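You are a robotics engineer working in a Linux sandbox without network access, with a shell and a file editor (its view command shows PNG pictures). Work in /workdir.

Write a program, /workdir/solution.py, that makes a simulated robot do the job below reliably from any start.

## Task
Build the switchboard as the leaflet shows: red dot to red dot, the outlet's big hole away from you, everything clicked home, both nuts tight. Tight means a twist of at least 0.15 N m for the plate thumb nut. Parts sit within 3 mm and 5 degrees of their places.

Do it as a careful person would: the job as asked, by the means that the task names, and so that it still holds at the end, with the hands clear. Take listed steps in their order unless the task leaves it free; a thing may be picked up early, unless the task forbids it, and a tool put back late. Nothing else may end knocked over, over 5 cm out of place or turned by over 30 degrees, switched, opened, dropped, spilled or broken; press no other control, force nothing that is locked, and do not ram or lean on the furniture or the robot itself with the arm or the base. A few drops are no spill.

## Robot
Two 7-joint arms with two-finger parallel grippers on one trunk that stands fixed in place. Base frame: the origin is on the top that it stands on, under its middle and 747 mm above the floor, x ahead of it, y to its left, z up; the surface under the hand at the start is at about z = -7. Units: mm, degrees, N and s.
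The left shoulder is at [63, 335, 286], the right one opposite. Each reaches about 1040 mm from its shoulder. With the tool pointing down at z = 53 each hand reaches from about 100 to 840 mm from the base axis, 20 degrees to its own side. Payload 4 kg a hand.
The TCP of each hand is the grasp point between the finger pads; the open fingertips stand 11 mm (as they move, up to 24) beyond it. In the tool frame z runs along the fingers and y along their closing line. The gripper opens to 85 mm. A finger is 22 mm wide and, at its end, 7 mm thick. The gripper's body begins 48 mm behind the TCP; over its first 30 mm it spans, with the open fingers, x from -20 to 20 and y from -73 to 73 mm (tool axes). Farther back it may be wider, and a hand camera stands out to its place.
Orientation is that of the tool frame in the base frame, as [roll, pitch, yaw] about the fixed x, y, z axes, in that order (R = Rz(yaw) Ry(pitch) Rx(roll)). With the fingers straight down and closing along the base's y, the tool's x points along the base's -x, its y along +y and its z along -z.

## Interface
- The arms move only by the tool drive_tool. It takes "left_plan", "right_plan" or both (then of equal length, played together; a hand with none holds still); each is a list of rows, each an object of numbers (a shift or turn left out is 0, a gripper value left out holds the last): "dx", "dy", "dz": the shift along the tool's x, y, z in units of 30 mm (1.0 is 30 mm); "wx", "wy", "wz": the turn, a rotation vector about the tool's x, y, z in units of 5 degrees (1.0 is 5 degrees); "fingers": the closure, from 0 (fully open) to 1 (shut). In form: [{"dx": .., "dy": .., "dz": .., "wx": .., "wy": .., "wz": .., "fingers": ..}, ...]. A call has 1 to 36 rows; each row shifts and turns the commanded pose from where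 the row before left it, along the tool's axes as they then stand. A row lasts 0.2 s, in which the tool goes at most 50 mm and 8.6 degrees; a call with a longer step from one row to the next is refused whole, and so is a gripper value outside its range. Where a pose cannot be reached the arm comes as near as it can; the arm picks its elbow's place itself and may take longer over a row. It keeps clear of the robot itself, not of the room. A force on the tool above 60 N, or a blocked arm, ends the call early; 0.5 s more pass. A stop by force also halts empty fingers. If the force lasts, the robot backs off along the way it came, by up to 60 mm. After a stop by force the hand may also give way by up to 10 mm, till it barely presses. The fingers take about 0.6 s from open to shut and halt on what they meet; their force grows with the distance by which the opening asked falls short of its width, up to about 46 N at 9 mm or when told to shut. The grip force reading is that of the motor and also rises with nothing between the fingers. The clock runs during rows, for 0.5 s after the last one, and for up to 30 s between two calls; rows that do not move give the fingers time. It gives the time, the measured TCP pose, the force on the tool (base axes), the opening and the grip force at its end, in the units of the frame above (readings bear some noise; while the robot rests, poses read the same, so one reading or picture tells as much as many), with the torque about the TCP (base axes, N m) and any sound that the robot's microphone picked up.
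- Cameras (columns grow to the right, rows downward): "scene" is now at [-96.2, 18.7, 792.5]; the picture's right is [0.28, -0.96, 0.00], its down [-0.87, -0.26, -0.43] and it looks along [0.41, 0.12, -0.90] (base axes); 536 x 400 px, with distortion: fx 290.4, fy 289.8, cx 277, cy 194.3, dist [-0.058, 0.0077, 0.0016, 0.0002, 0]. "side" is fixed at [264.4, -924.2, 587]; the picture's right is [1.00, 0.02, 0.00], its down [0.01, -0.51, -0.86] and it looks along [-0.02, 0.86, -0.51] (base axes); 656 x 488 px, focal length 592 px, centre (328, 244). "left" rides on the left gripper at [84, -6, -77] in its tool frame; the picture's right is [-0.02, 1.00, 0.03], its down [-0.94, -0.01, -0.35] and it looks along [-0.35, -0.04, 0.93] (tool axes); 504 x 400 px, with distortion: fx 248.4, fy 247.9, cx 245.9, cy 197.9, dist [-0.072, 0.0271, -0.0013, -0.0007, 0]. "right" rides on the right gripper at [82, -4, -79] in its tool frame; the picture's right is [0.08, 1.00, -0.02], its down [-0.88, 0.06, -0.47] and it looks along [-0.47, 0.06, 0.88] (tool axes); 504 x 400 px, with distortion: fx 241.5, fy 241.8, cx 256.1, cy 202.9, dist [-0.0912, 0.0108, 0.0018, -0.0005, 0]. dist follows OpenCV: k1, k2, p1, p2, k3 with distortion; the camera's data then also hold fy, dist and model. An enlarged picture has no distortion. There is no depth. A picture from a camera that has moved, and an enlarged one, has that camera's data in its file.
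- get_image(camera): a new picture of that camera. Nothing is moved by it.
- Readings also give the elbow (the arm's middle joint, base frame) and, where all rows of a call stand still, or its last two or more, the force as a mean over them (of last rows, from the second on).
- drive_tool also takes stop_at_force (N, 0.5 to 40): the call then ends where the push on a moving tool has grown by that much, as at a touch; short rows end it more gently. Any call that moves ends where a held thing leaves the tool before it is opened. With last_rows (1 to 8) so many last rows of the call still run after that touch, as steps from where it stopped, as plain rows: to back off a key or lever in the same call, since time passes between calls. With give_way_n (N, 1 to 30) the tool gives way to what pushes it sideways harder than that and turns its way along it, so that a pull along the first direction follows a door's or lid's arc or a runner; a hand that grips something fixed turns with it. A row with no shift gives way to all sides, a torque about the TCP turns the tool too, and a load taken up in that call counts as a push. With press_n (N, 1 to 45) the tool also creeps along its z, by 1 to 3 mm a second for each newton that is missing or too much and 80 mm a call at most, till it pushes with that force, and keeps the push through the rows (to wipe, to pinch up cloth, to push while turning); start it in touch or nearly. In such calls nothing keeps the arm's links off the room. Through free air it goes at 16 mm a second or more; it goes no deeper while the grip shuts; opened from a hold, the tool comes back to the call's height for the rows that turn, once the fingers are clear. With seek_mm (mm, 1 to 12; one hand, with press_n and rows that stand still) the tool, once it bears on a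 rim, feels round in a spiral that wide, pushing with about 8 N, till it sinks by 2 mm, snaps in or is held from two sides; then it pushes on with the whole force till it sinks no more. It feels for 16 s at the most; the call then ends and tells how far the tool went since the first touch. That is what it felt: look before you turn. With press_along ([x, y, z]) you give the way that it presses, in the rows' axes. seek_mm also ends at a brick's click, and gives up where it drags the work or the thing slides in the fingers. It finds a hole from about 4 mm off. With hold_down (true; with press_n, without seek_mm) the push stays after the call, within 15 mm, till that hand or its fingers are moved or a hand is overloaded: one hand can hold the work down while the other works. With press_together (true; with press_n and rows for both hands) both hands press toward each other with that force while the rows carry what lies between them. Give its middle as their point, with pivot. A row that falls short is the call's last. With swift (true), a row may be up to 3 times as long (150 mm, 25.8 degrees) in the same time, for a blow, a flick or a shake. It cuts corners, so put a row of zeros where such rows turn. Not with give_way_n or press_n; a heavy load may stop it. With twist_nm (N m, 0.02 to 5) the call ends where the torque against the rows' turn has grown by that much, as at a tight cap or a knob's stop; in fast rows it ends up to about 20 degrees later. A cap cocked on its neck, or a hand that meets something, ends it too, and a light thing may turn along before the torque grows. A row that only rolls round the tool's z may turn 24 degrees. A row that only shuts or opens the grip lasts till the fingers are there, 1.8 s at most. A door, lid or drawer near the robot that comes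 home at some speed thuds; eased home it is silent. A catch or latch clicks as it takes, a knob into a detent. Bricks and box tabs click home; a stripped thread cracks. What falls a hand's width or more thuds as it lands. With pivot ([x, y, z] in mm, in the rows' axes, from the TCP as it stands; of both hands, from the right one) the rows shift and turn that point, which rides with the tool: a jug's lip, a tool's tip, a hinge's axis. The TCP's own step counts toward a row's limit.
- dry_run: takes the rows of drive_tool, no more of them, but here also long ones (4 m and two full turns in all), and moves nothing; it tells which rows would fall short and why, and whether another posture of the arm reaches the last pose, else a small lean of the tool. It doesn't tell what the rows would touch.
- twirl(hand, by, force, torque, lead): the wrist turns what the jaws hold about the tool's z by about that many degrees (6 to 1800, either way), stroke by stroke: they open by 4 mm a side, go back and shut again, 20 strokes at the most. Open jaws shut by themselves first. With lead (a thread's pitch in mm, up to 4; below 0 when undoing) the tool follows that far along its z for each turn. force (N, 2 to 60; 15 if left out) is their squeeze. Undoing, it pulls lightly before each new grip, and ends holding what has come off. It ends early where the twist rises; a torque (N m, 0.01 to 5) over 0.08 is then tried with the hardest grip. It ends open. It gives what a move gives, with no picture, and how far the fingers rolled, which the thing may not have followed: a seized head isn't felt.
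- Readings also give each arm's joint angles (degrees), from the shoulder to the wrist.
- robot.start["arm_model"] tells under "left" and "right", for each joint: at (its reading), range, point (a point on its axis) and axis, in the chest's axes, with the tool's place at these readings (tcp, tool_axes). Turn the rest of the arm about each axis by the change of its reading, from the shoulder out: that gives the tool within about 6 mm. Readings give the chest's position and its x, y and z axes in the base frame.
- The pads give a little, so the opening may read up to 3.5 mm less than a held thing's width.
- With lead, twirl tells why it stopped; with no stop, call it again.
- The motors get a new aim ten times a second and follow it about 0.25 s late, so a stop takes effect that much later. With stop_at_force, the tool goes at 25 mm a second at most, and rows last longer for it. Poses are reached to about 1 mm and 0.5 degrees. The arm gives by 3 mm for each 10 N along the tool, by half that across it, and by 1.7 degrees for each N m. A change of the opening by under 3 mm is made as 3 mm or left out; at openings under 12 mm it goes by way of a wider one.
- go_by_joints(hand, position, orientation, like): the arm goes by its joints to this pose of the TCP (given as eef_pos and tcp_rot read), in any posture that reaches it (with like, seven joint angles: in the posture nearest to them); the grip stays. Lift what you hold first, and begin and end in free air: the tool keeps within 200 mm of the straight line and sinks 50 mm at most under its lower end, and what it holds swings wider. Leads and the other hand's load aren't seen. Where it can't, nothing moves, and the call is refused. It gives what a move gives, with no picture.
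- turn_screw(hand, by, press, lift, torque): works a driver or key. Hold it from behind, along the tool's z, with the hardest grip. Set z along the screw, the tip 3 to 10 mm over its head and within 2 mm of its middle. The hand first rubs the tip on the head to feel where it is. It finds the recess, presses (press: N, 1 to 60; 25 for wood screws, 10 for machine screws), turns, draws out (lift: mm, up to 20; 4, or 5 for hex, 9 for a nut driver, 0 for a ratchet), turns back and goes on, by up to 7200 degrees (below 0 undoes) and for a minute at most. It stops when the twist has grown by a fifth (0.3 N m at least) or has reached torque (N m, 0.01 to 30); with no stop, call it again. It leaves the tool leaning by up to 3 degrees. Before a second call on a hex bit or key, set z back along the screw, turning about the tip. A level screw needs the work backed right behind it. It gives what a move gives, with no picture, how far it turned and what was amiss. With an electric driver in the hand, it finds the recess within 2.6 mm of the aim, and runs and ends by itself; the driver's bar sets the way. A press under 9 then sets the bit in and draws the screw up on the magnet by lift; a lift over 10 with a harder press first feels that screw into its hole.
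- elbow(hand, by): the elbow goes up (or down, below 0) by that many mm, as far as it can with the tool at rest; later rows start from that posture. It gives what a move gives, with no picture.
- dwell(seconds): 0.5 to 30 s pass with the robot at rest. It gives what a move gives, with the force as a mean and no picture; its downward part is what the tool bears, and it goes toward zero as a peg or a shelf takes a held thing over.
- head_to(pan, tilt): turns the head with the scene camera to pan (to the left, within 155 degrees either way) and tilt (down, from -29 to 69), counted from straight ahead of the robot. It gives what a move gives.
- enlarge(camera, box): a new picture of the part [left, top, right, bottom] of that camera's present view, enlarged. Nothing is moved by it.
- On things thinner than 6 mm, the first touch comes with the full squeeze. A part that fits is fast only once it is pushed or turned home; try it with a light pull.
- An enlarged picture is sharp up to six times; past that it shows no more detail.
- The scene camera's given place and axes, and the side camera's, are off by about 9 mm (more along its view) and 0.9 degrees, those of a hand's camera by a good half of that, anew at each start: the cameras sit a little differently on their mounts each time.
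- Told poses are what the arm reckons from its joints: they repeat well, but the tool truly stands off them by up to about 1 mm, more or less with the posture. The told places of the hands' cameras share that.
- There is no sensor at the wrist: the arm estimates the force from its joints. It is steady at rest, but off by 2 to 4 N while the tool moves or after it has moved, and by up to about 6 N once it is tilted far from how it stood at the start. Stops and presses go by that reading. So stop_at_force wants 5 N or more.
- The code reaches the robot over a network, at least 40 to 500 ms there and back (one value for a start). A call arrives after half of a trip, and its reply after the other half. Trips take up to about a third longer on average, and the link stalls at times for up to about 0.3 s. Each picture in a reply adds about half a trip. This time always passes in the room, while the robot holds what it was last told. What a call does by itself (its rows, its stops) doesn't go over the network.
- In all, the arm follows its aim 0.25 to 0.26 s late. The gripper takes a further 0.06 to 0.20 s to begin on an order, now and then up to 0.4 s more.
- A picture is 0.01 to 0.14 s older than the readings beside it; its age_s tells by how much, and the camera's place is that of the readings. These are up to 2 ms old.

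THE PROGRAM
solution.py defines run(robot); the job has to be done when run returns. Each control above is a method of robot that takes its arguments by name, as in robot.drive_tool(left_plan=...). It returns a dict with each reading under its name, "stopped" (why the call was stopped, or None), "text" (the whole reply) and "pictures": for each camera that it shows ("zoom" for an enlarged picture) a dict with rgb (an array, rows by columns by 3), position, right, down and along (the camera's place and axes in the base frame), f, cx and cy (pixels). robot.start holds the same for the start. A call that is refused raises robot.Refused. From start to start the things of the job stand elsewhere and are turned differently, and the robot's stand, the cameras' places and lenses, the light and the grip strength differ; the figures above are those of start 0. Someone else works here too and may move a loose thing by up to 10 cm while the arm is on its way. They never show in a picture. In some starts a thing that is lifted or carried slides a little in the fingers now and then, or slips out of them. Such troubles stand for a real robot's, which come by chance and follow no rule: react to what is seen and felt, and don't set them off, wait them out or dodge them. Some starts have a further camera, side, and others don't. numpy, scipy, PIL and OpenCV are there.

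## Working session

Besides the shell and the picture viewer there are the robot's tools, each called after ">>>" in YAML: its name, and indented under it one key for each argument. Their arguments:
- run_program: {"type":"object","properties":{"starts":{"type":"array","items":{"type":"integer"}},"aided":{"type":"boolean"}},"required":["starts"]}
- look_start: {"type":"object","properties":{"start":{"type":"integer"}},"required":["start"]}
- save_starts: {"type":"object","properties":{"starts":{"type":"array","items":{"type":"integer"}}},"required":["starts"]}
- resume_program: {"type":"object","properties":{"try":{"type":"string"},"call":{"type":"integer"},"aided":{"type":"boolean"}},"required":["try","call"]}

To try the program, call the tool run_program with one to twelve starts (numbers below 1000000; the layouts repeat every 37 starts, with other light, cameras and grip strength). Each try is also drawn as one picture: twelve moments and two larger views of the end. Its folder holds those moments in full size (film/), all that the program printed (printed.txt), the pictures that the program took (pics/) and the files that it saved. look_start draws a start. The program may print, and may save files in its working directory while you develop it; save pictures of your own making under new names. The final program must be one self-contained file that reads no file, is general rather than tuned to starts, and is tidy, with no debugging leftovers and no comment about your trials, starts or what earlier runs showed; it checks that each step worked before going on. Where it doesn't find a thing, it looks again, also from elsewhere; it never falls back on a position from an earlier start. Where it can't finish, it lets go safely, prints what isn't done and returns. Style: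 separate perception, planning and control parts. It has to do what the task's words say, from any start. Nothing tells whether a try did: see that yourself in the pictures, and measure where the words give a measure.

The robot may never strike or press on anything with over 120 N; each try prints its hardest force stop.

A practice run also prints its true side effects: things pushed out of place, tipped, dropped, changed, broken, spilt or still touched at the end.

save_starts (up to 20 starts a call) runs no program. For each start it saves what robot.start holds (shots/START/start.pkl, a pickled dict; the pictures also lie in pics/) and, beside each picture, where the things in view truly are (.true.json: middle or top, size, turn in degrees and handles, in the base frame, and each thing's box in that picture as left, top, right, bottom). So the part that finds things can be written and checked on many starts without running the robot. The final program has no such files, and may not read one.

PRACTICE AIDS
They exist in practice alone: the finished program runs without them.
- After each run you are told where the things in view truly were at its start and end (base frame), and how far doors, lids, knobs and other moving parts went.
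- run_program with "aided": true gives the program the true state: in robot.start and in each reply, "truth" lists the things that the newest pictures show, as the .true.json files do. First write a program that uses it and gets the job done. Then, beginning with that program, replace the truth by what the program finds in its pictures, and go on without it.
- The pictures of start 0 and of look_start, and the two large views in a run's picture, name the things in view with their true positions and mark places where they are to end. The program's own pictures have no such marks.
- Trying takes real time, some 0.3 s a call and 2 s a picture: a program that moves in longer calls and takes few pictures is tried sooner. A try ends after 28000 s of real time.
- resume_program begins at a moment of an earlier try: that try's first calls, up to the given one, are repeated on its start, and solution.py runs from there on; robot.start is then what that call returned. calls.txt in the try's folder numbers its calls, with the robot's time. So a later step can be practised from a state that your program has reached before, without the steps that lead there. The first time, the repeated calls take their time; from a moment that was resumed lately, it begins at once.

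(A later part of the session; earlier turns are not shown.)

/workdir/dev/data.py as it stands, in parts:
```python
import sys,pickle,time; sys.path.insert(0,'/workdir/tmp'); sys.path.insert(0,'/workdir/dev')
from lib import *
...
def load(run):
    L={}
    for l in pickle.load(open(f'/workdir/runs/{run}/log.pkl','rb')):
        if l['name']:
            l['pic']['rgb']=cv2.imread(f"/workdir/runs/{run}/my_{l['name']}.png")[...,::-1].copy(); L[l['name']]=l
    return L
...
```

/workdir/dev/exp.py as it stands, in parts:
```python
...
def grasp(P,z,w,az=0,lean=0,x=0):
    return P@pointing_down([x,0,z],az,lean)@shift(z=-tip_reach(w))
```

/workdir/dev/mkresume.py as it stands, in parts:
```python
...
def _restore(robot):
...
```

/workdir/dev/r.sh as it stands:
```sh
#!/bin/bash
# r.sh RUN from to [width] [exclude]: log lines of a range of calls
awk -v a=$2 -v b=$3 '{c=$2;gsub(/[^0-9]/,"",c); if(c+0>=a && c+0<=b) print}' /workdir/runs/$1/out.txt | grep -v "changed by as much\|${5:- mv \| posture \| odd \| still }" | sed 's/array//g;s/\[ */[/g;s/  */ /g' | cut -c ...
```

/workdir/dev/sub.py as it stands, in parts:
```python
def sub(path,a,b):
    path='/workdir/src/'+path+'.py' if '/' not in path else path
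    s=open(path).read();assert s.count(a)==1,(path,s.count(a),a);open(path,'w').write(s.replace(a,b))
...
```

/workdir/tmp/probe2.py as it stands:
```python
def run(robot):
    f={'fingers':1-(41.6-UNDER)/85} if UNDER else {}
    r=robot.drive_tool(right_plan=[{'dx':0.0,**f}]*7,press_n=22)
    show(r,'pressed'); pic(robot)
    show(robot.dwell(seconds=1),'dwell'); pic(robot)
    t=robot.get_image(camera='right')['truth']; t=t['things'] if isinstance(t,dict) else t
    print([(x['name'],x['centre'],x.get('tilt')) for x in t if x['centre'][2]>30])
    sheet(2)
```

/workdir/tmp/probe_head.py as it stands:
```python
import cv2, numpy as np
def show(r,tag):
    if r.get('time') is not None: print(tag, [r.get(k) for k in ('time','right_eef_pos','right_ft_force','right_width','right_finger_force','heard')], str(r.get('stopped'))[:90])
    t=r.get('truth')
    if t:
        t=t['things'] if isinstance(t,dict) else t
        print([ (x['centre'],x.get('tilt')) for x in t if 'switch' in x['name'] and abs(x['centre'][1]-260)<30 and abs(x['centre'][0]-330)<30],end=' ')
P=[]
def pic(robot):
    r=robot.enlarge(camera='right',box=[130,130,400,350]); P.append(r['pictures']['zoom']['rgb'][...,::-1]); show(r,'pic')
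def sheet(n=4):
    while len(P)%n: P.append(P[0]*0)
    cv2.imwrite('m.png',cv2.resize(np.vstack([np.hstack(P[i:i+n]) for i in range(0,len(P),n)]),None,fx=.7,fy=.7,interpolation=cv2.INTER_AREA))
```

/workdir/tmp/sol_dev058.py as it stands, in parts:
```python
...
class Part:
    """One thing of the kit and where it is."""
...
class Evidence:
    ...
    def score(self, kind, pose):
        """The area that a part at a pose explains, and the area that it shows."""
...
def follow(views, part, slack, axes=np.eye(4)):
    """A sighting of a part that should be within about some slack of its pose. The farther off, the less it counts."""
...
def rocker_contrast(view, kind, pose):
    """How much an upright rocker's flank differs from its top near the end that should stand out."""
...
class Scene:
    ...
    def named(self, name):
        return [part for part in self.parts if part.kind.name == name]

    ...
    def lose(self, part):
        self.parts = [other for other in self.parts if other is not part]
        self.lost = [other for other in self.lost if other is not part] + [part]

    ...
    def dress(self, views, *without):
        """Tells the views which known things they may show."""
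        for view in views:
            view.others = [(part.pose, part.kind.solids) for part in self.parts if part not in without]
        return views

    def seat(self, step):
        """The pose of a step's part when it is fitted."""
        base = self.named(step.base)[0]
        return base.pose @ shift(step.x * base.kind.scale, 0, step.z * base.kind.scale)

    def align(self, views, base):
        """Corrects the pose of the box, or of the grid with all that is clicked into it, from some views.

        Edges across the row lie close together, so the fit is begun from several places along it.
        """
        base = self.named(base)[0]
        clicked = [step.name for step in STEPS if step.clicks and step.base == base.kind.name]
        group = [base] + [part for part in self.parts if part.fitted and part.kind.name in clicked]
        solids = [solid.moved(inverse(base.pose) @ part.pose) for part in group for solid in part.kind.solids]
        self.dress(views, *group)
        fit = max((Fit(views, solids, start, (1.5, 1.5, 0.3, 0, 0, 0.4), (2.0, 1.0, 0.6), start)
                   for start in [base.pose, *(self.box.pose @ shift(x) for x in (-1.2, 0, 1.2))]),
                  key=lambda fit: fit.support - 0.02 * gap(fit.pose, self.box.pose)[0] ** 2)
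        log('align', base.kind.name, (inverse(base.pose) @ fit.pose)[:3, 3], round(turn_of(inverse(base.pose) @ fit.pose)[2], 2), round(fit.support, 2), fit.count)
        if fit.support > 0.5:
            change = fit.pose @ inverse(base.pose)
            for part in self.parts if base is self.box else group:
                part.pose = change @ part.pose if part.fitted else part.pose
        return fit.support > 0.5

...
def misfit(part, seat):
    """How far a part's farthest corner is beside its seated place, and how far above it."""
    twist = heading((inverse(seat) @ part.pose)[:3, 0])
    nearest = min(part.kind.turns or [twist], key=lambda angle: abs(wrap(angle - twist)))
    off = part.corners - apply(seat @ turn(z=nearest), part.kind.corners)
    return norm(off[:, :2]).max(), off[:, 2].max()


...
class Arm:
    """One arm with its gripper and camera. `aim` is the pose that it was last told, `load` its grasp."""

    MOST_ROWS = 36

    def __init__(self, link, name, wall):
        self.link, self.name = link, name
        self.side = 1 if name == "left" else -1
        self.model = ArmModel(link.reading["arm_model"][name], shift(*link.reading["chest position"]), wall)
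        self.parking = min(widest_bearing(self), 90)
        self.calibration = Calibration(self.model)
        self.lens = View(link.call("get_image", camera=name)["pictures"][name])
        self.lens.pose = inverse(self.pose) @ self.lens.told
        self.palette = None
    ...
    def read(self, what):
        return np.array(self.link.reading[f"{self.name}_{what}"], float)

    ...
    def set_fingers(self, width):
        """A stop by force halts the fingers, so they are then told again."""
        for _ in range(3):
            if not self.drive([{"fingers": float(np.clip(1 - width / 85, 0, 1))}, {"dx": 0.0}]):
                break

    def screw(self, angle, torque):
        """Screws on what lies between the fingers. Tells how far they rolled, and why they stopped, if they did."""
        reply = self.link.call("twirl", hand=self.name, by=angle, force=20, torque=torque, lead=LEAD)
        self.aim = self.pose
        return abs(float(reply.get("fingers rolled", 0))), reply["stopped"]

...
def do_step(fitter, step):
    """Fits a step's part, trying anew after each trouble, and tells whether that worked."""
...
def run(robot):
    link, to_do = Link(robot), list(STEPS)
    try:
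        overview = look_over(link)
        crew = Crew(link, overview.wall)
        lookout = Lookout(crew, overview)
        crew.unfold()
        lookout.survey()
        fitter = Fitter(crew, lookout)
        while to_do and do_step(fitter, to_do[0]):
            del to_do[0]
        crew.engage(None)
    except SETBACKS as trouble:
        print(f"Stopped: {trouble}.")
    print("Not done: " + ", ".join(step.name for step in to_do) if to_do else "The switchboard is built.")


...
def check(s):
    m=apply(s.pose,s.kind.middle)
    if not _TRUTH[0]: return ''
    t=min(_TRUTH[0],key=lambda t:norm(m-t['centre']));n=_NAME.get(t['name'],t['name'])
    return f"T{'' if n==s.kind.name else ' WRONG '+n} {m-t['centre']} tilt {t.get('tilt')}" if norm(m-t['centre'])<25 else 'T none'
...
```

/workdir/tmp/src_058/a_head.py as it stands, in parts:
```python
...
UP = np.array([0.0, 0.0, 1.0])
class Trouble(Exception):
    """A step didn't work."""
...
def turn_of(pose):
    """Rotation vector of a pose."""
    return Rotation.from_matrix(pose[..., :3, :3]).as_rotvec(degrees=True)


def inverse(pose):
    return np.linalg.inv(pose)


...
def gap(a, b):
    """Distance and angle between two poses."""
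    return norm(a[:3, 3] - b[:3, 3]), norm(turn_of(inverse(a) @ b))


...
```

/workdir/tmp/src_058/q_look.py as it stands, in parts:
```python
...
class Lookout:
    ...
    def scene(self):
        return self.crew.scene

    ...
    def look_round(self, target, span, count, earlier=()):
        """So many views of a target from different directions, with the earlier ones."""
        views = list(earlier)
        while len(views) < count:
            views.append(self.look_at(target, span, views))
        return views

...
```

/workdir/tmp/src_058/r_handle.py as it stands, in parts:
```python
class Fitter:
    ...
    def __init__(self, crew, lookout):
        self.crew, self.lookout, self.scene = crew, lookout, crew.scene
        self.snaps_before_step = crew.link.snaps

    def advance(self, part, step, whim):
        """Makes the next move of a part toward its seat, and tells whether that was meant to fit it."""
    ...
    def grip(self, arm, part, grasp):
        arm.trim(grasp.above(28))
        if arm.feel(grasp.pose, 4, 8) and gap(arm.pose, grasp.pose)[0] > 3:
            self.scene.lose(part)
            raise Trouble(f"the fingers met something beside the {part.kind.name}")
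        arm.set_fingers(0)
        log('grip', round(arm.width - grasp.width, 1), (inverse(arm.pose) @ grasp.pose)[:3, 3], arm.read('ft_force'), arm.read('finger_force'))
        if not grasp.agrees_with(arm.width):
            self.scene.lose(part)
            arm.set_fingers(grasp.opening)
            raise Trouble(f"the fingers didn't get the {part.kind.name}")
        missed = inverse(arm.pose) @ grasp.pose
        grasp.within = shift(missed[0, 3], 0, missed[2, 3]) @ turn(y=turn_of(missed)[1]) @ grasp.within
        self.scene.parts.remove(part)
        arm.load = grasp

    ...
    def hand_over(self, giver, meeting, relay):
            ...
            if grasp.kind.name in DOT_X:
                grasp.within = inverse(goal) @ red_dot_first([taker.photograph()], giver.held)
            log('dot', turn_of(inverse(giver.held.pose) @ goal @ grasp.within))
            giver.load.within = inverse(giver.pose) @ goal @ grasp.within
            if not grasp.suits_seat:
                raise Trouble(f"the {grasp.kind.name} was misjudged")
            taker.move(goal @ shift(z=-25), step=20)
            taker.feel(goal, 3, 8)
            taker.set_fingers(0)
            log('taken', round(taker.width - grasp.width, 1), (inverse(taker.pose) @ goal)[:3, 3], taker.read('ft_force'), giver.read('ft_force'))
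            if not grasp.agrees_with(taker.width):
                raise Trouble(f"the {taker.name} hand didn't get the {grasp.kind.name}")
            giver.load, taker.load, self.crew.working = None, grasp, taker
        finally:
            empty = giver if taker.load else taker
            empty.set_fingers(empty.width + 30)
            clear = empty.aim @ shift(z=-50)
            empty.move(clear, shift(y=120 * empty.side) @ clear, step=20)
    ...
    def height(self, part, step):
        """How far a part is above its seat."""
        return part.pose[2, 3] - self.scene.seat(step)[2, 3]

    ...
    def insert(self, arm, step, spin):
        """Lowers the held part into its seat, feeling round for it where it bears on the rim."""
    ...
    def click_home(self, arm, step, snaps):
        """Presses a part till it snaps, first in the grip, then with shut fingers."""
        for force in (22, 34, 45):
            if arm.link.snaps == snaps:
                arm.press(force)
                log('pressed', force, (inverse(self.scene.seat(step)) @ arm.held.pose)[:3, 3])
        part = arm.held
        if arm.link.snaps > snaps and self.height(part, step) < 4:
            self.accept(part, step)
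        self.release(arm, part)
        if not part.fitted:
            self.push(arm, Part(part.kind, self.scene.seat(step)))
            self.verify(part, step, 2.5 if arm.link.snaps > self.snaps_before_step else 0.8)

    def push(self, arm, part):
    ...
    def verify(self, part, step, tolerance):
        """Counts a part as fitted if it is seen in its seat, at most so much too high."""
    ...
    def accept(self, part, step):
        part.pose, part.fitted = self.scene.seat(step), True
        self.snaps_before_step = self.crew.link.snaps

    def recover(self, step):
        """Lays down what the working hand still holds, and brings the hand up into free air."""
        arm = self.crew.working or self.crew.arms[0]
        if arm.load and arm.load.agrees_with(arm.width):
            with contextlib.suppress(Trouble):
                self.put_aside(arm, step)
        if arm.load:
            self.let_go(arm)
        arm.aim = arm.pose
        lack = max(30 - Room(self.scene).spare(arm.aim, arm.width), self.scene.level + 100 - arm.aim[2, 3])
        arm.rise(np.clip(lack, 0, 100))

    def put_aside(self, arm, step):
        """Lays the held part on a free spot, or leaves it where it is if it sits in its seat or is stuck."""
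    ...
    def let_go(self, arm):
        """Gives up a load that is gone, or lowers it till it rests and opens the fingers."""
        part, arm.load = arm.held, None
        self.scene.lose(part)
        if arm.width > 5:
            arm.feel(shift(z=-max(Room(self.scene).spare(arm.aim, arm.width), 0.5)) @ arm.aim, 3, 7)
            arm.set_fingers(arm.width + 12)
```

```bash
cd /workdir; cat src/e_fit.py; sed -n 100,127p src/b_solid.py; grep -n "^def \|^class " src/g_recognise.py src/n_plan.py; grep -n "def follow" -A22 src/g_recognise.py; grep -n "def truer_look_alike" -A28 src/g_recognise.py; grep -n "def misfit" -A12 src/*.py; grep -c " pushed" runs/0[3-5]*/out.txt | grep -v ":0"
```

```text
def first_hits(view, scene, pixels):
    """Colour, distance and face normal of what a scene of (pose, solids) shows at these pixels."""
    rays = view.rays(pixels)
    colour = np.full(len(rays), "table", dtype="U8")
    distance, normal = np.full(len(rays), np.inf), np.zeros_like(rays)
    for pose, solids in scene:
        eye, local = apply(inverse(pose), view.eye), rays @ pose[:3, :3]
        for solid in solids:
            corners = view.project(apply(pose, solid.corners))
            near = np.flatnonzero(np.all((pixels >= corners.min(axis=0)) & (pixels <= corners.max(axis=0)), axis=1))
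            if len(near):
                reach, face = solid.hit(eye, local[near])
                nearer = reach < distance[near]
                hits = near[nearer]
                colour[hits], distance[hits], normal[hits] = solid.colour, reach[nearer], face[nearer] @ pose[:3, :3].T
    return colour, distance, normal


class Outline:
    """Points along the edges that a shape shows in a view, and where the picture has them.

    Each of `rows` holds a point of the shape, the edge's normal in the picture, its fillet and its solid's number.
    """

    SPACING = 7.0

    def __init__(self, view, pose, solids):
        self.view = view
        rows = []
        for index, solid in enumerate(solids):
            world = apply(pose, solid.core)
            pixels, depths = view.project(world), view.depth(world)
            if depths.min() < 5:
                continue
            hull = cv2.convexHull(pixels.astype(np.float32), returnPoints=False)[:, 0]
            edges = {tuple(sorted(pair)) for pair in zip(hull, np.roll(hull, 1))} | set(solid.creases)
            for a, b in edges:
                count = min(int(norm(pixels[b] - pixels[a]) / self.SPACING + 0.75), 400)
                share = (np.arange(count) + 0.5) / max(count, 1)
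                share = share * depths[a] / (share * depths[a] + (1 - share) * depths[b])
                normal = unit((pixels[b] - pixels[a])[::-1] * [1, -1])
                normal *= 1 if normal @ (pixels[a] - pixels.mean(axis=0)) >= 0 else -1
                points = solid.core[a] + share[:, None] * (solid.core[b] - solid.core[a])
                rows.append(np.column_stack([points, np.tile([*normal, solid.fillet, index], (count, 1))]))
        self.rows = np.vstack(rows) if rows else np.zeros((0, 7))
        self.keep(view.shows(self.pixels(pose), 4))
        self.keep(self._visible(pose, solids))
        self.found = self.pixels(pose)
        self.weight = np.zeros(len(self.rows))

    def keep(self, which):
        self.rows = self.rows[which]

    def pixel_size(self, pose, scale=1.0):
        return self.view.depth(apply(pose, self.rows[:, :3] * scale)) / self.view.focal[0]

    def pixels(self, pose, scale=1.0):
        rounding = self.rows[:, 5] * scale / self.pixel_size(pose, scale)
        return self.view.project(apply(pose, self.rows[:, :3] * scale)) + self.rows[:, 3:5] * rounding[:, None]

    def _visible(self, pose, solids):
        """Edges that nothing hides and that part two colours or two differently lit faces."""
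        scene = [(pose, solids)] + self.view.others
        pixels, normals = self.pixels(pose), self.rows[:, 3:5]
        own = norm(apply(pose, self.rows[:, :3]) - self.view.eye)
        own_colour = np.array([solid.colour for solid in solids])[self.rows[:, 6].astype(int)]
        inside = 1.5 + 1.8 * (own_colour == "mirror") / self.pixel_size(pose)
        beyond = 1.5 + 0.45 * self.rows[:, 5] / self.pixel_size(pose)
        colour, distance, face = (np.split(values, 2) for values in first_hits(
            self.view, scene, np.vstack([pixels - inside[:, None] * normals, pixels + beyond[:, None] * normals])))
        sharp = np.array([bool(solid.creases) for solid in solids])[self.rows[:, 6].astype(int)]
        unhidden = (colour[0] == own_colour) & (np.maximum(*distance) > own - 2.5)
        return unhidden & ((colour[0] != colour[1]) | (sharp & (np.sum(face[0] * face[1], axis=1) < 0.5)))

    def search(self, pose, reach):
        """Looks across each edge, up to reach mm away, for the strongest step in colour."""
        if not len(self.rows):
            return
        pixels, normals = self.pixels(pose), self.rows[:, 3:5]
        span = int(max(reach / np.median(self.pixel_size(pose)), 3.0)) + 2
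        offsets = np.arange(-span, span + 1.0)
        across = pixels[:, None] + normals[:, None] * offsets[:, None]
        along = (normals[:, ::-1] * [1, -1])[:, None]
        profile = np.mean([self.view.sample(self.view.opponent, across + k * along) for k in (-3, -1, 1, 3)], axis=0)
        step = norm(profile[:, 2:] - profile[:, :-2])
        contrast = step / np.sqrt(profile[:, 1:-1, 0] + 20)
        peak = (step[:, 1:-1] >= step[:, :-2]) & (step[:, 1:-1] >= step[:, 2:])
        merit = peak * np.minimum(contrast[:, 1:-1], 1.5) * (1 - 0.6 * (offsets[2:-2] / span) ** 2)
        rows, best = np.arange(len(step)), merit.argmax(axis=1) + 1
        fine = peak_offset(step[rows, best - 1], step[rows, best], step[rows, best + 1])
        self.found = pixels + normals * (offsets[best + 1] + fine)[:, None]
        self.weight = np.clip((merit.max(axis=1) - 0.2) / 0.6, 0, 1)

    def errors(self, pose, scale=1.0):
        """Distance in mm of each edge point from where it was found."""
        across = np.sum((self.pixels(pose, scale) - self.found) * self.rows[:, 3:5], axis=1)
        return across * self.pixel_size(pose, scale)


class Fit:
    """A pose fitted to pictures; `support` is the share of the edges that they confirm."""

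    def __init__(self, views, solids, pose, slack, reaches=(3.0, 1.5, 0.8), frame=None, scale_slack=0.0):
        """slack: how far (mm, degrees) the pose may shift along and turn about the axes of frame."""
        frame = shift(*pose[:3, 3]) if frame is None else frame
        within = inverse(frame) @ pose
        slack = np.append(slack, scale_slack)
        free = np.flatnonzero(slack)
        values = np.zeros(7)

        def pose_of(v):
            return frame @ shift(*v[:3]) @ turn(*v[3:6]) @ within

        def errors(v):
            return np.concatenate([o.errors(pose_of(v), (1 + v[6]) / drawn) for o in outlines])

        for reach in reaches:
            drawn = 1 + values[6]
            shape = [solid.scaled(drawn) for solid in solids] if values[6] else solids
            outlines = [Outline(view, pose_of(values), shape) for view in views]
            for outline in outlines:
                outline.search(pose_of(values), reach)
            weight = np.concatenate([outline.weight for outline in outlines])
            size = np.concatenate([outline.pixel_size(pose_of(values)) for outline in outlines])
            start, error = values.copy(), errors(values)
            jacobian = np.column_stack([(errors(values + 1e-3 * np.eye(7)[i]) - error) / 1e-3 for i in free])
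            for tolerance in np.geomspace(reach / 2, reach / 5, 8):
                left = error + jacobian @ (values - start)[free]
                trust = weight / (1 + (left / np.maximum(tolerance, 0.7 * size)) ** 2) ** 2 / (0.5 + 2 * size) ** 2
                normal = jacobian.T @ (jacobian * trust[:, None]) + np.diag(slack[free] ** -2.0)
                values[free] -= np.linalg.solve(normal, jacobian.T @ (trust * left) + values[free] / slack[free] ** 2)
        self.pose, self.scale = pose_of(values), 1 + values[6]
        confirmed = (np.abs(errors(values)) < 0.25 + 1.2 * size) & (weight > 0.15)
        self.count = int(confirmed.sum())
        self.support = self.count / max(len(confirmed), 20)

def frame_shape(outer, window, z, colour):
    """Four bars round a window; both are given as (length, width)."""
    solids = []
    for side in (-0.5, 0.5):
        solids.append(block(sorted((side * window[0], side * outer[0])), outer[1], z, colour, sharp=True))
        solids.append(block(window[0], sorted((side * window[1], side * outer[1])), z, colour, sharp=True))
    return solids


TRUNK = trunk_shape()
SHOULDERS = [turned([(130, z), (130, z + 60)], "robot", 60, y) for y in (-330, 330) for z in (220, 280)]
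PITCH, STUD_X, LETTERING_Y, LEAD = 23.71, 169.4, -51.0, 1.0
DOT_X = {"box": 195.7, "grid": 153.4}
SHEET, HEAD, BOX_HEIGHT, BOARD_HEIGHT = 8.06, 14.1, 34.3, 11.8

# The leaflet: the modules from the red dot on, with their places in pitches, and all steps in their order.
ROW = [("fuse", -5.5), ("indicator", -4.5), ("outlet", -3), *(("switch", k - 1.5) for k in range(5)),
       ("bell push", 3.5), ("regulator", 5)]
Step = collections.namedtuple("Step", "name base x z clicks")
STEPS = [Step("grid", "box", 0, 0, False),
         *(Step(name, "grid", place * PITCH, SHEET, True) for name, place in ROW),
         Step("plate", "grid", 0, SHEET, False),
         Step("cap", "grid", 5 * PITCH, SHEET + HEAD, True),
         Step("carrier", "grid", -5.5 * PITCH, SHEET + HEAD + 12.1, True),
         Step("nut", "box", -STUD_X, 2 * SHEET, False),
         Step("nut", "box", STUD_X, 2 * SHEET, False)]

src/g_recognise.py:25:class Evidence:
src/g_recognise.py:84:class Sighting:
src/g_recognise.py:107:def climb(evidence, kind, seeds, spread, keep, axes=np.eye(4)):
src/g_recognise.py:132:def scattered(pose, kind, spread, count):
src/g_recognise.py:139:def lying_like(pose, kind):
src/g_recognise.py:145:def resting_poses(kind, point):
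src/g_recognise.py:153:def look_alikes(part, kinds):
src/g_recognise.py:164:def rough_guesses(evidence, kinds, point, anyhow):
src/g_recognise.py:177:def polished(sighting, refit, spread, tries):
src/g_recognise.py:187:def recognise(views, kinds, wanted, point, anyhow=False):
src/g_recognise.py:213:def follow(views, part, slack, axes=np.eye(4)):
src/g_recognise.py:229:def follow_down(views, part, depth, slack, axes=np.eye(4)):
src/g_recognise.py:239:def rocker_contrast(view, kind, pose):
src/g_recognise.py:249:def truer_look_alike(view, part, kinds):
src/g_recognise.py:266:def measure_box(views, pose):
src/g_recognise.py:278:def settled(poses, kind, heights):
src/g_recognise.py:289:def find_long_part(views, part, heights):
src/g_recognise.py:298:def measure_long_part(views, part):
src/n_plan.py:9:class Grasp:
src/n_plan.py:54:def same_poses(part):
src/n_plan.py:61:def holds(kind, off_centre):
src/n_plan.py:70:def grasps(part, off_centre):
src/n_plan.py:102:def clear_grasps(room, part, off_centre=False):
src/n_plan.py:121:def reach_costs(arm, poses, above=50.0):
src/n_plan.py:127:def turns_to_go(poses):
src/n_plan.py:137:class Planner:
src/n_plan.py:289:def ways_to_lie(grasp):
src/n_plan.py:299:def misfit(part, seat):
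213:def follow(views, part, slack, axes=np.eye(4)):
214-    """A sighting of a part that should be within about some slack of its pose. The farther off, the less it counts."""
215-    evidence = [Evidence(view) for view in views]
216-    sighting = Sighting(evidence, part.kind, part.pose, np.divide(slack, 5), axes)
217-    if sighting.support > 0.85:
218-        return sighting
219-    _, pose = climb(evidence, part.kind, np.array([part.pose] * 4), np.array(slack), 4, axes)
220-    if part.kind.turns is None:
221-        pose = pose @ turn(z=-turn_of(inverse(part.pose) @ pose)[2])
222-    others = [Sighting(evidence, part.kind, start, slack, axes) for start in (part.pose, pose)]
223-    for other in others:
224-        moved = (apply(other.pose, part.kind.middle) - part.middle) @ axes[:3, :3]
225-        other.quality -= min(0.05 + 0.02 * norm(moved / np.maximum(slack[:3], 1)) ** 2, 0.45)
226-    return max(sighting, *others, key=lambda each: each.quality)
227-
228-
229:def follow_down(views, part, depth, slack, axes=np.eye(4)):
230-    """The best sighting of a part that may have sunk straight down by up to some depth."""
231-    sightings = []
232-    for z in np.linspace(0, depth, int(depth / (1.5 * slack[2])) + 2):
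233-        sightings.append(follow(views, Part(part.kind, shift(z=-z) @ part.pose), slack, axes))
234-        if sightings[-1].support > 0.84:
235-            break
236-    return max(sightings, key=lambda each: each.quality)
237-
238-
239-def rocker_contrast(view, kind, pose):
240-    """How much an upright rocker's flank differs from its top near the end that should stand out."""
241-    toward = unit(apply(inverse(pose), view.eye))
242-    points = [[(np.sign(toward[0]) * x, y, HEAD + z) for y in range(9, 15)] for x, z in ((8.8, 2.3), (7.6, 4.0))]
243-    pixels = view.project(apply(pose, np.multiply(points, kind.scale)))
244-    flank, top = view.sample(view.colours.light, pixels).mean(axis=1)
245-    seen = abs(toward[0]) > 0.2 and abs(toward[1]) < 0.3 and pose[2, 2] > 0.95 and view.shows(pixels).all()
246-    return abs(top - flank) if seen else np.nan
247-
248-
249-def truer_look_alike(view, part, kinds):
250-    """The true kind and pose of a module that a view shows to be another than thought, or the other way round.
251-
249:def truer_look_alike(view, part, kinds):
250-    """The true kind and pose of a module that a view shows to be another than thought, or the other way round.
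251-
252-    Only a face that looks up is lit well enough to tell the kind from one view.
253-    """
254-    evidence, kind = Evidence(view), part.kind
255-    kinds = kinds if part.pose[2, 2] > 0.9 else [kind]
256-    best = max(look_alikes(part, kinds), key=lambda guess: evidence.score(*guess)[0])
257-    if evidence.score(*best)[0] > evidence.score(kind, part.pose)[0] + 70:
258-        return best
259-    as_thought, turned_round = (evidence.score(kind, pose)[0] + 300 * rocker_contrast(view, kind, pose)
260-                                for pose in (part.pose, part.pose @ turn(z=180)))
261-    if kind.name in ("switch", "bell push") and turned_round > as_thought + 15:
262-        return kind, part.pose @ turn(z=180)
263-    return None
264-
265-
266-def measure_box(views, pose):
267-    """The support, the box's pose and the kit's scale, from close views of the box's ends."""
268-    evidence, found = [Evidence(view) for view in views], []
269-    for scale in np.arange(0.9, 1.12, 0.03):
270-        kind = make_kinds(scale)["box"]
271-        seeds = scattered(shift(z=(scale - 1) * BOX_HEIGHT) @ pose, kind, (20, 10, 3, 0, 0, 2), 300)
272-        _, start = climb(evidence, kind, seeds, (4, 2, 1, 0, 0, 0.5), 4)
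273-        fit = Fit(views, kind.solids, start, (4, 4, 3, 0, 0, 1), (5, 3, 1.5, 0.8), start, 0.03)
274-        found.append((fit.support, fit.pose, scale * fit.scale))
275-    return max(found, key=lambda each: each[0])
276-
277-
src/n_plan.py:299:def misfit(part, seat):
src/n_plan.py-300-    """How far a part's farthest corner is beside its seated place, and how far above it."""
src/n_plan.py-301-    twist = heading((inverse(seat) @ part.pose)[:3, 0])
src/n_plan.py-302-    nearest = min(part.kind.turns or [twist], key=lambda angle: abs(wrap(angle - twist)))
src/n_plan.py-303-    off = part.corners - apply(seat @ turn(z=nearest), part.kind.corners)
src/n_plan.py-304-    return norm(off[:, :2]).max(), off[:, 2].max()
runs/033_start18/out.txt:3
runs/058_start59/out.txt:1
```

```bash
cd /workdir; (cat tmp/probe_head.py; echo UNDER=0; cat tmp/probe2.py) > solution.py; dev/r.sh 058_start59 0 9999 150 | grep -B12 -A6 " pushed"
```

```text
[790 c369] ADVANCE indicator [468. -526. 12.8] rss 262 cpu 76
[790 c369] move indicator right 2.2 final lean 0 w 38 58 togo 0.0
[796 c373] confirm [-0.3 -0.1 0. ] [0.1 -0. 0.3] m 0.22 s 0.91 T [-0.3 -0.1 -0.2] tilt 0
[803 c376] grip -0.2 [0.7 -0.7 0.5] [-2.1 1.2 -1.4] 44.2
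[815 c381] load [-1.4 0.1 1.3] [-0.1 0.3 0.1] m 0.02 s 0.83 T [0.1 -1.3 -1.8] tilt 0
[815 c382] align grid [0.4 0.4 0.1] -0.01 0.83 381
[820 c384] trimmed [0.7 -0.1 18.2] [0. 0.1 0.1]
[822 c385] felt [0. 0.4 12.1] [-1.8 0.5 -0.8] [-0. -0.5 0.1]
[827 c387] pressed 22 [-0. 0.4 12.1]
[832 c389] pressed 34 [0.1 0.4 11.9]
[836 c391] pressed 45 [-0.9 0.3 9.2]
[853 c402] .. heard: snap
[856 c403] pushed [1.8 0.8 0.9]
[868 c411] align grid [-0.7 -2. 0.3] 0.08 0.97 1007
[868 c411] verify indicator 2.5 1.0 0.9 m 0.35 s 0.96 T [0.1 0.1 0. ] tilt 0
[868 c411] ACCEPT indicator
[868 c411] ADVANCE outlet [247.9 -273.2 11.4] rss 262 cpu 78
[883 c415] move outlet left 4.2 final lean 0 w 38 58 togo 0.0
[902 c421] confirm [0.3 -0. 0. ] [0. 0.1 -0.2] m 0.83 s 1.00 T [0.1 -0.2 -0.6] tilt 0
```

>>> resume_program:
  try: "058_start61"
  call: 483
  aided: true

```text
start 61: the program ran to its end; ended at 878 s after 5 calls; force stops 1, the hardest at 182 N; side effects: sb switch4 is still touched; picture: runs/067_start61/film.png
truly, at the start (base frame, mm): module grid middle [463.0, 13.0, 7.0], turned -110.0 degrees; face plate middle [552.0, 425.0, 3.0], turned -99.0 degrees; fuse module middle [88.0, 145.0, 5.0], turned 27.0 degrees; indicator module middle [235.0, 358.0, 5.0], turned -99.0 degrees; outlet module middle [442.0, 375.0, 9.0], turned -20.0 degrees; switch module middle [460.0, 670.0, 5.0], turned -134.0 degrees; switch module middle [405.0, 790.0, 5.0], turned -70.0 degrees; switch module middle [277.0, -167.0, 5.0], turned -172.0 degrees; switch module middle [349.0, -41.0, 5.0], turned -123.0 degrees; switch module middle [447.0, 229.0, 5.0], turned -114.0 degrees; bell push module middle [394.0, 519.0, 5.0], turned -163.0 degrees; fan regulator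 module middle [83.0, -34.0, 14.0], turned -94.0 degrees; fuse carrier middle [216.0, -37.0, 1.0], turned -139.0 degrees; regulator cap middle [167.0, 206.0, 2.0], turned 170.0 degrees; plate thumb nut middle [202.0, -85.0, 2.0], turned 148.0 degrees; plate thumb nut middle [411.0, 570.0, 2.0], turned -14.0 degrees
truly, at the end (base frame, mm): module grid middle [327.0, 225.0, 45.0], turned -95.0 degrees; face plate middle [552.0, 425.0, 3.0], turned -99.0 degrees; fuse module middle [339.0, 359.0, 53.0], turned 85.0 degrees; indicator module middle [337.0, 335.0, 52.0], turned -95.0 degrees; outlet module middle [334.0, 298.0, 49.0], turned -95.0 degrees; switch module middle [460.0, 670.0, 5.0], turned -134.0 degrees; switch module middle [405.0, 790.0, 5.0], turned -70.0 degrees; switch module middle [277.0, -167.0, 5.0], turned -172.0 degrees; switch module middle [349.0, -41.0, 5.0], turned -123.0 degrees; switch module middle [328.0, 262.0, 60.0], turned -95.0 degrees; bell push module middle [394.0, 519.0, 5.0], turned -163.0 degrees; fan regulator module middle [83.0, -34.0, 14.0], turned -94.0 degrees; fuse carrier middle [216.0, -37.0, 1.0], turned -139.0 degrees; regulator cap middle [167.0, 206.0, 2.0], turned 170.0 degrees; plate thumb nut middle [202.0, -85.0, 2.0], turned 148.0 degrees; plate thumb nut middle [411.0, 570.0, 2.0], turned -14.0 degrees
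pressed [876.5, [331.9, 261.9, 106.3], [-0.2, -0.1, 14.2], 0.0, 23.4, None] stopped in row 1 (right hand): the force on the tool passed its limit at 182 N (the readin
[([328.0, 262.0, 60.0], 25)] [([328.0, 262.0, 60.0], 25)] dwell [878.2, [331.8, 261.9, 106.3], [-0.5, 0.1, 13.0], 0.0, 23.4, None] None
[([328.0, 262.0, 60.0], 25)] [([328.0, 262.0, 60.0], 25)] [('module grid', [327.0, 225.0, 45.0], 0), ('fuse module', [339.0, 359.0, 53.0], 3), ('indicator module', [337.0, 335.0, 52.0], 3), ('outlet module', [334.0, 298.0, 49.0], 0), ('switch module', [328.0, 262.0, 60.0], 25)]
```

```bash
cd /workdir; sed -n 84,106p src/g_recognise.py; grep -n "class Viewpoints" -A62 src/*.py | cut -d- -f3- ; cat dev/sub.py dev/mkresume.py mk.sh final.sh tmp/x_cap.py; grep -n "ADVANCE plate" runs/058_start61/out.txt runs/040_start54/out.txt runs/042_start78/out.txt runs/033_start15/out.txt; grep -n "set_fingers\|\.width" src/q_look.py src/n_plan.py src/l_room.py
```

```text
class Sighting:
    """A guess at a part, fitted to the edges in some views, and how well the views bear it out."""

    def __init__(self, evidence, kind, pose, slack, axes=np.eye(4)):
        frame = axes.copy()
        frame[:3, 3] = apply(pose, kind.middle)
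        fit = Fit([each.view for each in evidence], kind.solids, pose, slack, (2.5, 1.2, 0.8), frame)
        self.kind, self.pose, self.support = kind, fit.pose, fit.support
        score, area = sum(each.score(kind, fit.pose) for each in evidence)
        self.match = score / max(area, 100.0)
        self.merit = score * (0.3 + self.support)
        self.quality = self.support + max(self.match, 0)
        self.edges = fit.count * fit.support

    @property
    def sure(self):
        return self.match > 0.35 and self.support > 0.68

    @property
    def likely(self):
        return self.support > np.interp(self.match, (0, 0.2), (0.78, 0.58))


src/l_room.py:108:class Viewpoints:
    """A spread of tool poses from which an arm's camera has a free view of a target."""

    def __init__(self, arm, room, target, distances, lowest_angle=24.0):
        draw = functools.partial(np.random.default_rng(0).uniform, size=1200)
        angles = np.column_stack([draw(0, 360), draw(155, 205), draw(-28, 32)])
        poses = poses_of(Rotation.from_euler("ZXY", angles, degrees=True))
        slopes = np.tan(np.radians([draw(-lowest_angle, -2), draw(-26, 26), draw(45, 45)])).T
        outward = -np.einsum("nij,nj->ni", poses[:, :3, :3], unit(slopes))
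        eyes = target + outward * draw(*distances)[:, None]
        poses[:, :3, 3] = eyes - poses[:, :3, :3] @ arm.lens.eye
        postures, strain = arm.model.postures(poses)
        strain += np.abs(postures[:, 2]) / 2 + np.maximum(12 - postures[:, 1], 0)
        strain += np.maximum(postures[:, 0] - 70, 0) / 2 + np.maximum(postures[:, 3] - 125, 0)
        good = np.flatnonzero((strain < 60) & (outward[:, 2] > 0.55) & (poses[:, 2, 3] > room.level + 90)
                              & ((poses[:, 0, 3] > -30) | (arm.side * poses[:, 1, 3] > 330))
                              & (norm(poses[:, :2, 3] - arm.model.shoulder[:2]) > 150) & room.in_sight(eyes, target))
        body = apply(poses[good], hand_points(85)[1][::4])
        good = good[(room.finger_room(poses[good], 85, 6) > 25) & (room.hand_room(poses[good], 85) > 20)
                    & (room.headroom(body, 24).min(axis=-1, initial=99) > 10)]
        self.arm, self.poses, self.postures, self.strain = arm, poses[good], postures[good], strain[good]
        self.outward, self.eyes = outward[good], eyes[good]

    def ranked(self, penalty):
        """The poses, those first that are soon reached and have a low penalty."""
        cost = self.arm.model.effort(self.arm.joints, self.postures) + 0.06 * self.strain + penalty
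        return self.poses[np.argsort(cost)]

    def unlike(self, views, target):
        """Steep poses first if there are no views yet, else those from a new direction."""
        if not views:
            return self.ranked(0.3 * np.maximum(angle_between(self.outward, UP) - 12, 0))
        novelty = np.min([angle_between(self.outward, view.eye - target) for view in views], axis=0)
        return self.ranked(0.4 * np.maximum(42 - novelty, 0))

    def most_varied(self, views):
        """Poses that differ most from these views in place and in turn."""
        axes = (self.poses @ self.arm.lens.pose)[:, :3, :3]
        novelty = np.min([norm(self.eyes - view.eye) / 3 + angle_between(axes[..., 2], view.pose[:3, 2])
                          + angle_between(axes[..., 0], view.pose[:3, 0]) / 2 for view in views], axis=0)
        return self.ranked(-0.15 * novelty)


def sweep_pose(arm, bearing, height=330.0):
    """A pose high over the table, so many degrees round to the arm's own side."""
    place = arm.model.shoulder + 380 * turn(z=arm.side * bearing)[:3, 0]
    return pointing_down([*place[:2], height], arm.side * (bearing + 90))


def widest_bearing(arm):
    """How far round to its own side an arm can sweep without coming near the wall."""
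    for bearing in range(-50, 130, 2):
        if depth_from(arm.model.wall, apply(sweep_pose(arm, bearing), hand_points(85)[1])).min() < 70:
            break
    return bearing
def sub(path,a,b):
    path='/workdir/src/'+path+'.py' if '/' not in path else path
    s=open(path).read();assert s.count(a)==1,(path,s.count(a),a);open(path,'w').write(s.replace(a,b))
def between(path,a,b,new):
    """replace from marker a up to (not including) marker b (None: the end)"""
    path='/workdir/src/'+path+'.py' if '/' not in path else path
    s=open(path).read();assert s.count(a)==1,(path,s.count(a),a);i=s.index(a);j=len(s) if b is None else s.index(b,i+len(a))
    open(path,'w').write(s[:i]+new+s[j:])
"""mkresume.py RUN CALL [extra.py]: solution.py that goes on from a saved state"""
import sys,pickle,base64,zlib,subprocess,numpy as np
run,call=sys.argv[1],int(sys.argv[2]);d=f'/workdir/runs/{run}/'
S=pickle.load(open(d+f's{call:04d}.pkl','rb'));S['start']=pickle.load(open(d+'start.pkl','rb'));S['maps']=dict(np.load(d+'maps.npz'));import os;S['wall']=np.load(d+'wall.npy') if os.path.exists(d+'wall.npy') else np.array([[1,0,0,850],[0,1,0,0],[0,0,1,0],[0,0,0,1.]])
open('/workdir/tmp/resume.py','w').write('_BLOB='+repr(base64.b64encode(zlib.compress(pickle.dumps(S))))+'''
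import base64 as _b64, zlib as _z, types as _ty
def _restore(robot):
    S=_pickle.loads(_z.decompress(_b64.b64decode(_BLOB)))
    _pickle.dump(S['start'],open('start.pkl','wb'))
    for k,v in S['start'].items(): robot.start.setdefault(k,v)
    robot.start.update(robot.dwell(seconds=0.5));_N[0]=S['call']+1
    crew=Crew(Link(robot),S['wall']);sc=crew.scene=Scene.__new__(Scene);sc.level=S['level'];sc.kinds=make_kinds(S['scale'])
    vars(sc).update(S['maps']);sc.parts=[Part(sc.kinds[n],p,f) for n,p,f in S['parts']];sc.lost=[Part(sc.kinds[n],p,f) for n,p,f in S['lost']];sc.box=sc.parts[0];sc.false_places=[]
    for a in crew.arms:
        d=S['arms'][a.name];a.calibration.mount,a.calibration.zeros=d['mount'],d['zeros'];a.palette=_ty.SimpleNamespace(**d['palette']);a.aim=d['aim']
    crew.working=next((a for a in crew.arms if a.name==S['working']),None)
    lookout=Lookout(crew,_ty.SimpleNamespace(wall=S['wall'],level=S['level'],bare=np.zeros(Plan.SHAPE,bool)));return crew,lookout,Fitter(crew,lookout),STEPS[sum(p.fitted for p in sc.parts)-1:]
def _go(robot):
    crew,lookout,fitter,to_do=_restore(robot)
    for step in to_do[:_COUNT]:
        if not do_step(fitter,step): break
_COUNT=2
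def run(robot):
    try: _go(robot)
    except SystemExit: print('DEV CAP')
    except Exception: log(_tb.format_exc());raise
''')
subprocess.run(['./mk.sh','tmp/resume.py',*sys.argv[3:]])
#!/bin/bash
# offline library and development solution
cd /workdir
( cat src/[a-z]_*.py; echo; echo "def log(*a): print('   ',*a)"; echo "def check(s): return ''" ) > tmp/lib.py
cat src/[a-z]_*.py dev/rec.py "$@" > solution.py
python -m pyflakes solution.py 2>/dev/null | grep -v "^solution.py:.*_" ; python -m py_compile solution.py
#!/bin/bash
# the finished program: src without its log lines
cd /workdir
cat src/[a-z]_*.py | grep -v "^ *log(" > ${1:-solution.py}
python -m py_compile ${1:-solution.py}
_CAP[1]=14
_tla=truer_look_alike
def truer_look_alike(view,part,kinds):
    r=_tla(view,part,kinds)
    if r: log('TRUER',view.id,part.kind.name,r[0].name,turn_of(inverse(part.pose)@r[1]),round(part.pose[2,2],2))
    return r
runs/058_start61/out.txt:594:[1425 c804] ADVANCE plate [551.8 425.3   2.5] rss 272 cpu 127
runs/040_start54/out.txt:812:[1971 c1062] ADVANCE plate [440.9 -78.    4.7] rss 271 cpu 139
runs/042_start78/out.txt:547:[1318 c774] ADVANCE plate [ 517.5 -555.5    5.7] rss 258 cpu 93
runs/042_start78/out.txt:570:[1368 c809] ADVANCE plate [ 321.1 -210.    66.1] rss 258 cpu 97
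runs/042_start78/out.txt:595:[1445 c850] ADVANCE plate [ 321.3 -209.8   64.8] rss 258 cpu 101
runs/033_start15/out.txt:525:[1595 c765] ADVANCE plate [442.9 241.9  11.8] rss 259 cpu 102
src/q_look.py:16:            arm.set_fingers(85)
src/n_plan.py:16:        self.kind, self.pose, self.within, self.width, self.leeway, self.cost = kind, pose, within, width, leeway, cost
src/n_plan.py:25:        return -4.5 < width - self.width < 3
src/n_plan.py:33:        own, others = (apply(inverse(grasp.within), np.vstack(hand_points(min(round(grasp.width) + 30, 85))))
src/n_plan.py:46:        tips = apply(tool, [(x, 0, tip_reach(self.width)) for x in (-PAD, PAD)])
src/n_plan.py:105:    for width, group in itertools.groupby(sorted(grasps(part, off_centre), key=lambda g: g.width), lambda g: g.width):
src/n_plan.py:207:                fits = np.isfinite(more) & (self.room.hand_room(goals, held[0].width + 10) > 0)
src/l_room.py:59:        least = poses[:, 2, 3] - room.spare(poses, arm.width, arm.load) + 12
```

```bash
cd /workdir/dev; cat > /tmp/e.py <<'EOF'
import sys; sys.path.insert(0,'/workdir/dev')
from sub import sub
sub('g_recognise','''    as_thought, turned_round = (evidence.score(kind, pose)[0] + 300 * rocker_contrast(view, kind, pose)
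''','''    weight = 300 if kind.name == "switch" else 0
    as_thought, turned_round = (evidence.score(kind, pose)[0] + weight * rocker_contrast(view, kind, pose)
''')
sub('p_arm','''    MOST_ROWS = 36
''','''    MOST_ROWS = 36
    SQUEEZE = 8.5
''')
sub('p_arm','''    def screw(self, angle, torque):
''','''    def squeeze(self, width):
        """Grips a thing of some width hard, but so that the fingers don't slam shut onto it if it gets away."""
        self.set_fingers(width - self.SQUEEZE)

    def screw(self, angle, torque):
''')
sub('r_handle','''        arm.set_fingers(0)
        log('grip\'''','''        arm.squeeze(grasp.width)
        log('grip\'''')
sub('r_handle','''            taker.set_fingers(0)
''','''            taker.squeeze(grasp.width)
''')
sub('r_handle','''        part, arm.load = arm.held, None
        self.scene.lose(part)
        if arm.width > 5:
''','''        part, empty_width, arm.load = arm.held, max(arm.load.width - arm.SQUEEZE, 3), None
        self.scene.lose(part)
        if arm.width > empty_width + 1.5:
''')
sub('r_handle','''        self.snaps_before_step = crew.link.snaps

    def advance''','''        self.snaps_before_step, self.accepted = crew.link.snaps, set()

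    def advance''')
sub('r_handle','''            self.verify(part, step, 2.5 if arm.link.snaps > self.snaps_before_step else 0.8)
''','''            has_snapped = arm.link.snaps > self.snaps_before_step or step in self.accepted
            self.verify(part, step, 2.5 if has_snapped else 0.8)
''')
sub('r_handle','''        self.snaps_before_step = self.crew.link.snaps

''','''        self.snaps_before_step = self.crew.link.snaps
        self.accepted.add(step)

    def risen_modules(self):
        """Yields the steps of modules that a neighbour's snap has jolted up again. They count as loose from then on."""
        steps = [step for step in STEPS if self.scene.kinds[step.name].in_row]
        for group in (steps[7:], steps[3:7], steps[:3]):
            parts = [self.scene.part_in(step) for step in group]
            for step, part, sighting in zip(group, parts, self.lookout.measure_modules(parts)):
                log('row', step.name, np.array(misfit(sighting, self.scene.seat(step))) if 0 else np.array(misfit(Part(part.kind, sighting.pose), self.scene.seat(step))), round(self.height(sighting, step), 1), turn_of(inverse(part.pose) @ sighting.pose), f'm {sighting.match:.2f} s {sighting.support:.2f}', check(sighting))
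                if sighting.likely and misfit(Part(part.kind, sighting.pose), self.scene.seat(step))[1] > 1.3:
                    part.pose, part.fitted = sighting.pose, False
                    yield step

''')
sub('h_scene','''    def align(self, views, base):
''','''    def part_in(self, step):
        """The part that is nearest to a step's seat, among those of its kind."""
        return min(self.named(step.name), key=lambda part: gap(part.pose, self.seat(step))[0])

    def align(self, views, base):
''')
s=open('/workdir/src/q_look.py').read()
s+='''
    def measure_modules(self, parts):
        """Sightings of some neighbouring modules in the grid, which is measured too."""
        views = self.look_round(np.mean([part.middle for part in parts], axis=0) + 15 * UP, 125, 3)
        self.scene.align(views, "grid")
        return [follow(self.scene.dress(views, part), part, (1, 1, 5, 6, 3, 1), part.pose) for part in parts]
'''
open('/workdir/src/q_look.py','w').write(s)
sub('s_job','''def run(robot):
''','''def go_over_modules(fitter):
    """Sees that all modules are still home, and presses in again any that isn't."""
    with contextlib.suppress(NoView):
        for step in fitter.risen_modules():
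            if not do_step(fitter, step):
                raise Trouble(f"the {step.name} has come loose")


def run(robot):
''')
sub('s_job','''            del to_do[0]
''','''            if to_do.pop(0).name == ROW[-1][0]:
                go_over_modules(fitter)
''')
EOF
python /tmp/e.py; cd ..; sed -i 's/np.array(misfit(sighting, self.scene.seat(step))) if 0 else //' src/r_handle.py; grep -n "SETBACKS\|class NoView\|class Trouble" -A2 src/a_head.py; cat > tmp/x_row.py <<'EOF'
def _go(robot):
    crew,lookout,fitter,to_do=_restore(robot)
    fitter.accepted=set(STEPS[:11])
    go_over_modules(fitter)
    log('AGAIN'); go_over_modules(fitter)
EOF
python dev/mkresume.py 058_start61 804 tmp/x_row.py; grep -c _BLOB solution.py
```

```text
22:class Trouble(Exception):
23-    """A step didn't work."""
24-
--
26:class NoView(Trouble):
27-    """No camera can be brought to see a place."""
28-
--
31:SETBACKS = (Trouble, ValueError, cv2.error)
32-
33-
2
```

>>> resume_program:
  try: "058_start61"
  call: 804
  aided: true

```text
start 61: the program ran to its end; ended at 1588 s after 121 calls; force stops 1, the hardest at 182 N; side effects: none; picture: runs/068_start61/film.png
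truly, at the start (base frame, mm): module grid middle [463.0, 13.0, 7.0], turned -110.0 degrees; face plate middle [552.0, 425.0, 3.0], turned -99.0 degrees; fuse module middle [88.0, 145.0, 5.0], turned 27.0 degrees; indicator module middle [235.0, 358.0, 5.0], turned -99.0 degrees; outlet module middle [442.0, 375.0, 9.0], turned -20.0 degrees; switch module middle [460.0, 670.0, 5.0], turned -134.0 degrees; switch module middle [405.0, 790.0, 5.0], turned -70.0 degrees; switch module middle [277.0, -167.0, 5.0], turned -172.0 degrees; switch module middle [349.0, -41.0, 5.0], turned -123.0 degrees; switch module middle [447.0, 229.0, 5.0], turned -114.0 degrees; bell push module middle [394.0, 519.0, 5.0], turned -163.0 degrees; fan regulator module middle [83.0, -34.0, 14.0], turned -94.0 degrees; fuse carrier middle [216.0, -37.0, 1.0], turned -139.0 degrees; regulator cap middle [167.0, 206.0, 2.0], turned 170.0 degrees; plate thumb nut middle [202.0, -85.0, 2.0], turned 148.0 degrees; plate thumb nut middle [411.0, 570.0, 2.0], turned -14.0 degrees
truly, at the end (base frame, mm): module grid middle [327.0, 224.0, 45.0], turned -95.0 degrees; face plate middle [552.0, 425.0, 3.0], turned -99.0 degrees; fuse module middle [340.0, 358.0, 51.0], turned 86.0 degrees; indicator module middle [337.0, 333.0, 50.0], turned -95.0 degrees; outlet module middle [334.0, 297.0, 49.0], turned -95.0 degrees; switch module middle [324.0, 187.0, 51.0], turned -95.0 degrees; switch module middle [322.0, 163.0, 51.0], turned -95.0 degrees; switch module middle [327.0, 212.0, 51.0], turned -95.0 degrees; switch module middle [329.0, 236.0, 51.0], turned -95.0 degrees; switch module middle [331.0, 260.0, 52.0], turned -95.0 degrees; bell push module middle [320.0, 139.0, 51.0],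 turned -95.0 degrees; fan regulator module middle [316.0, 102.0, 54.0], turned -95.0 degrees; fuse carrier middle [216.0, -37.0, 1.0], turned -139.0 degrees; regulator cap middle [167.0, 206.0, 2.0], turned 170.0 degrees; plate thumb nut middle [202.0, -85.0, 2.0], turned 148.0 degrees; plate thumb nut middle [411.0, 570.0, 2.0], turned -14.0 degrees
```

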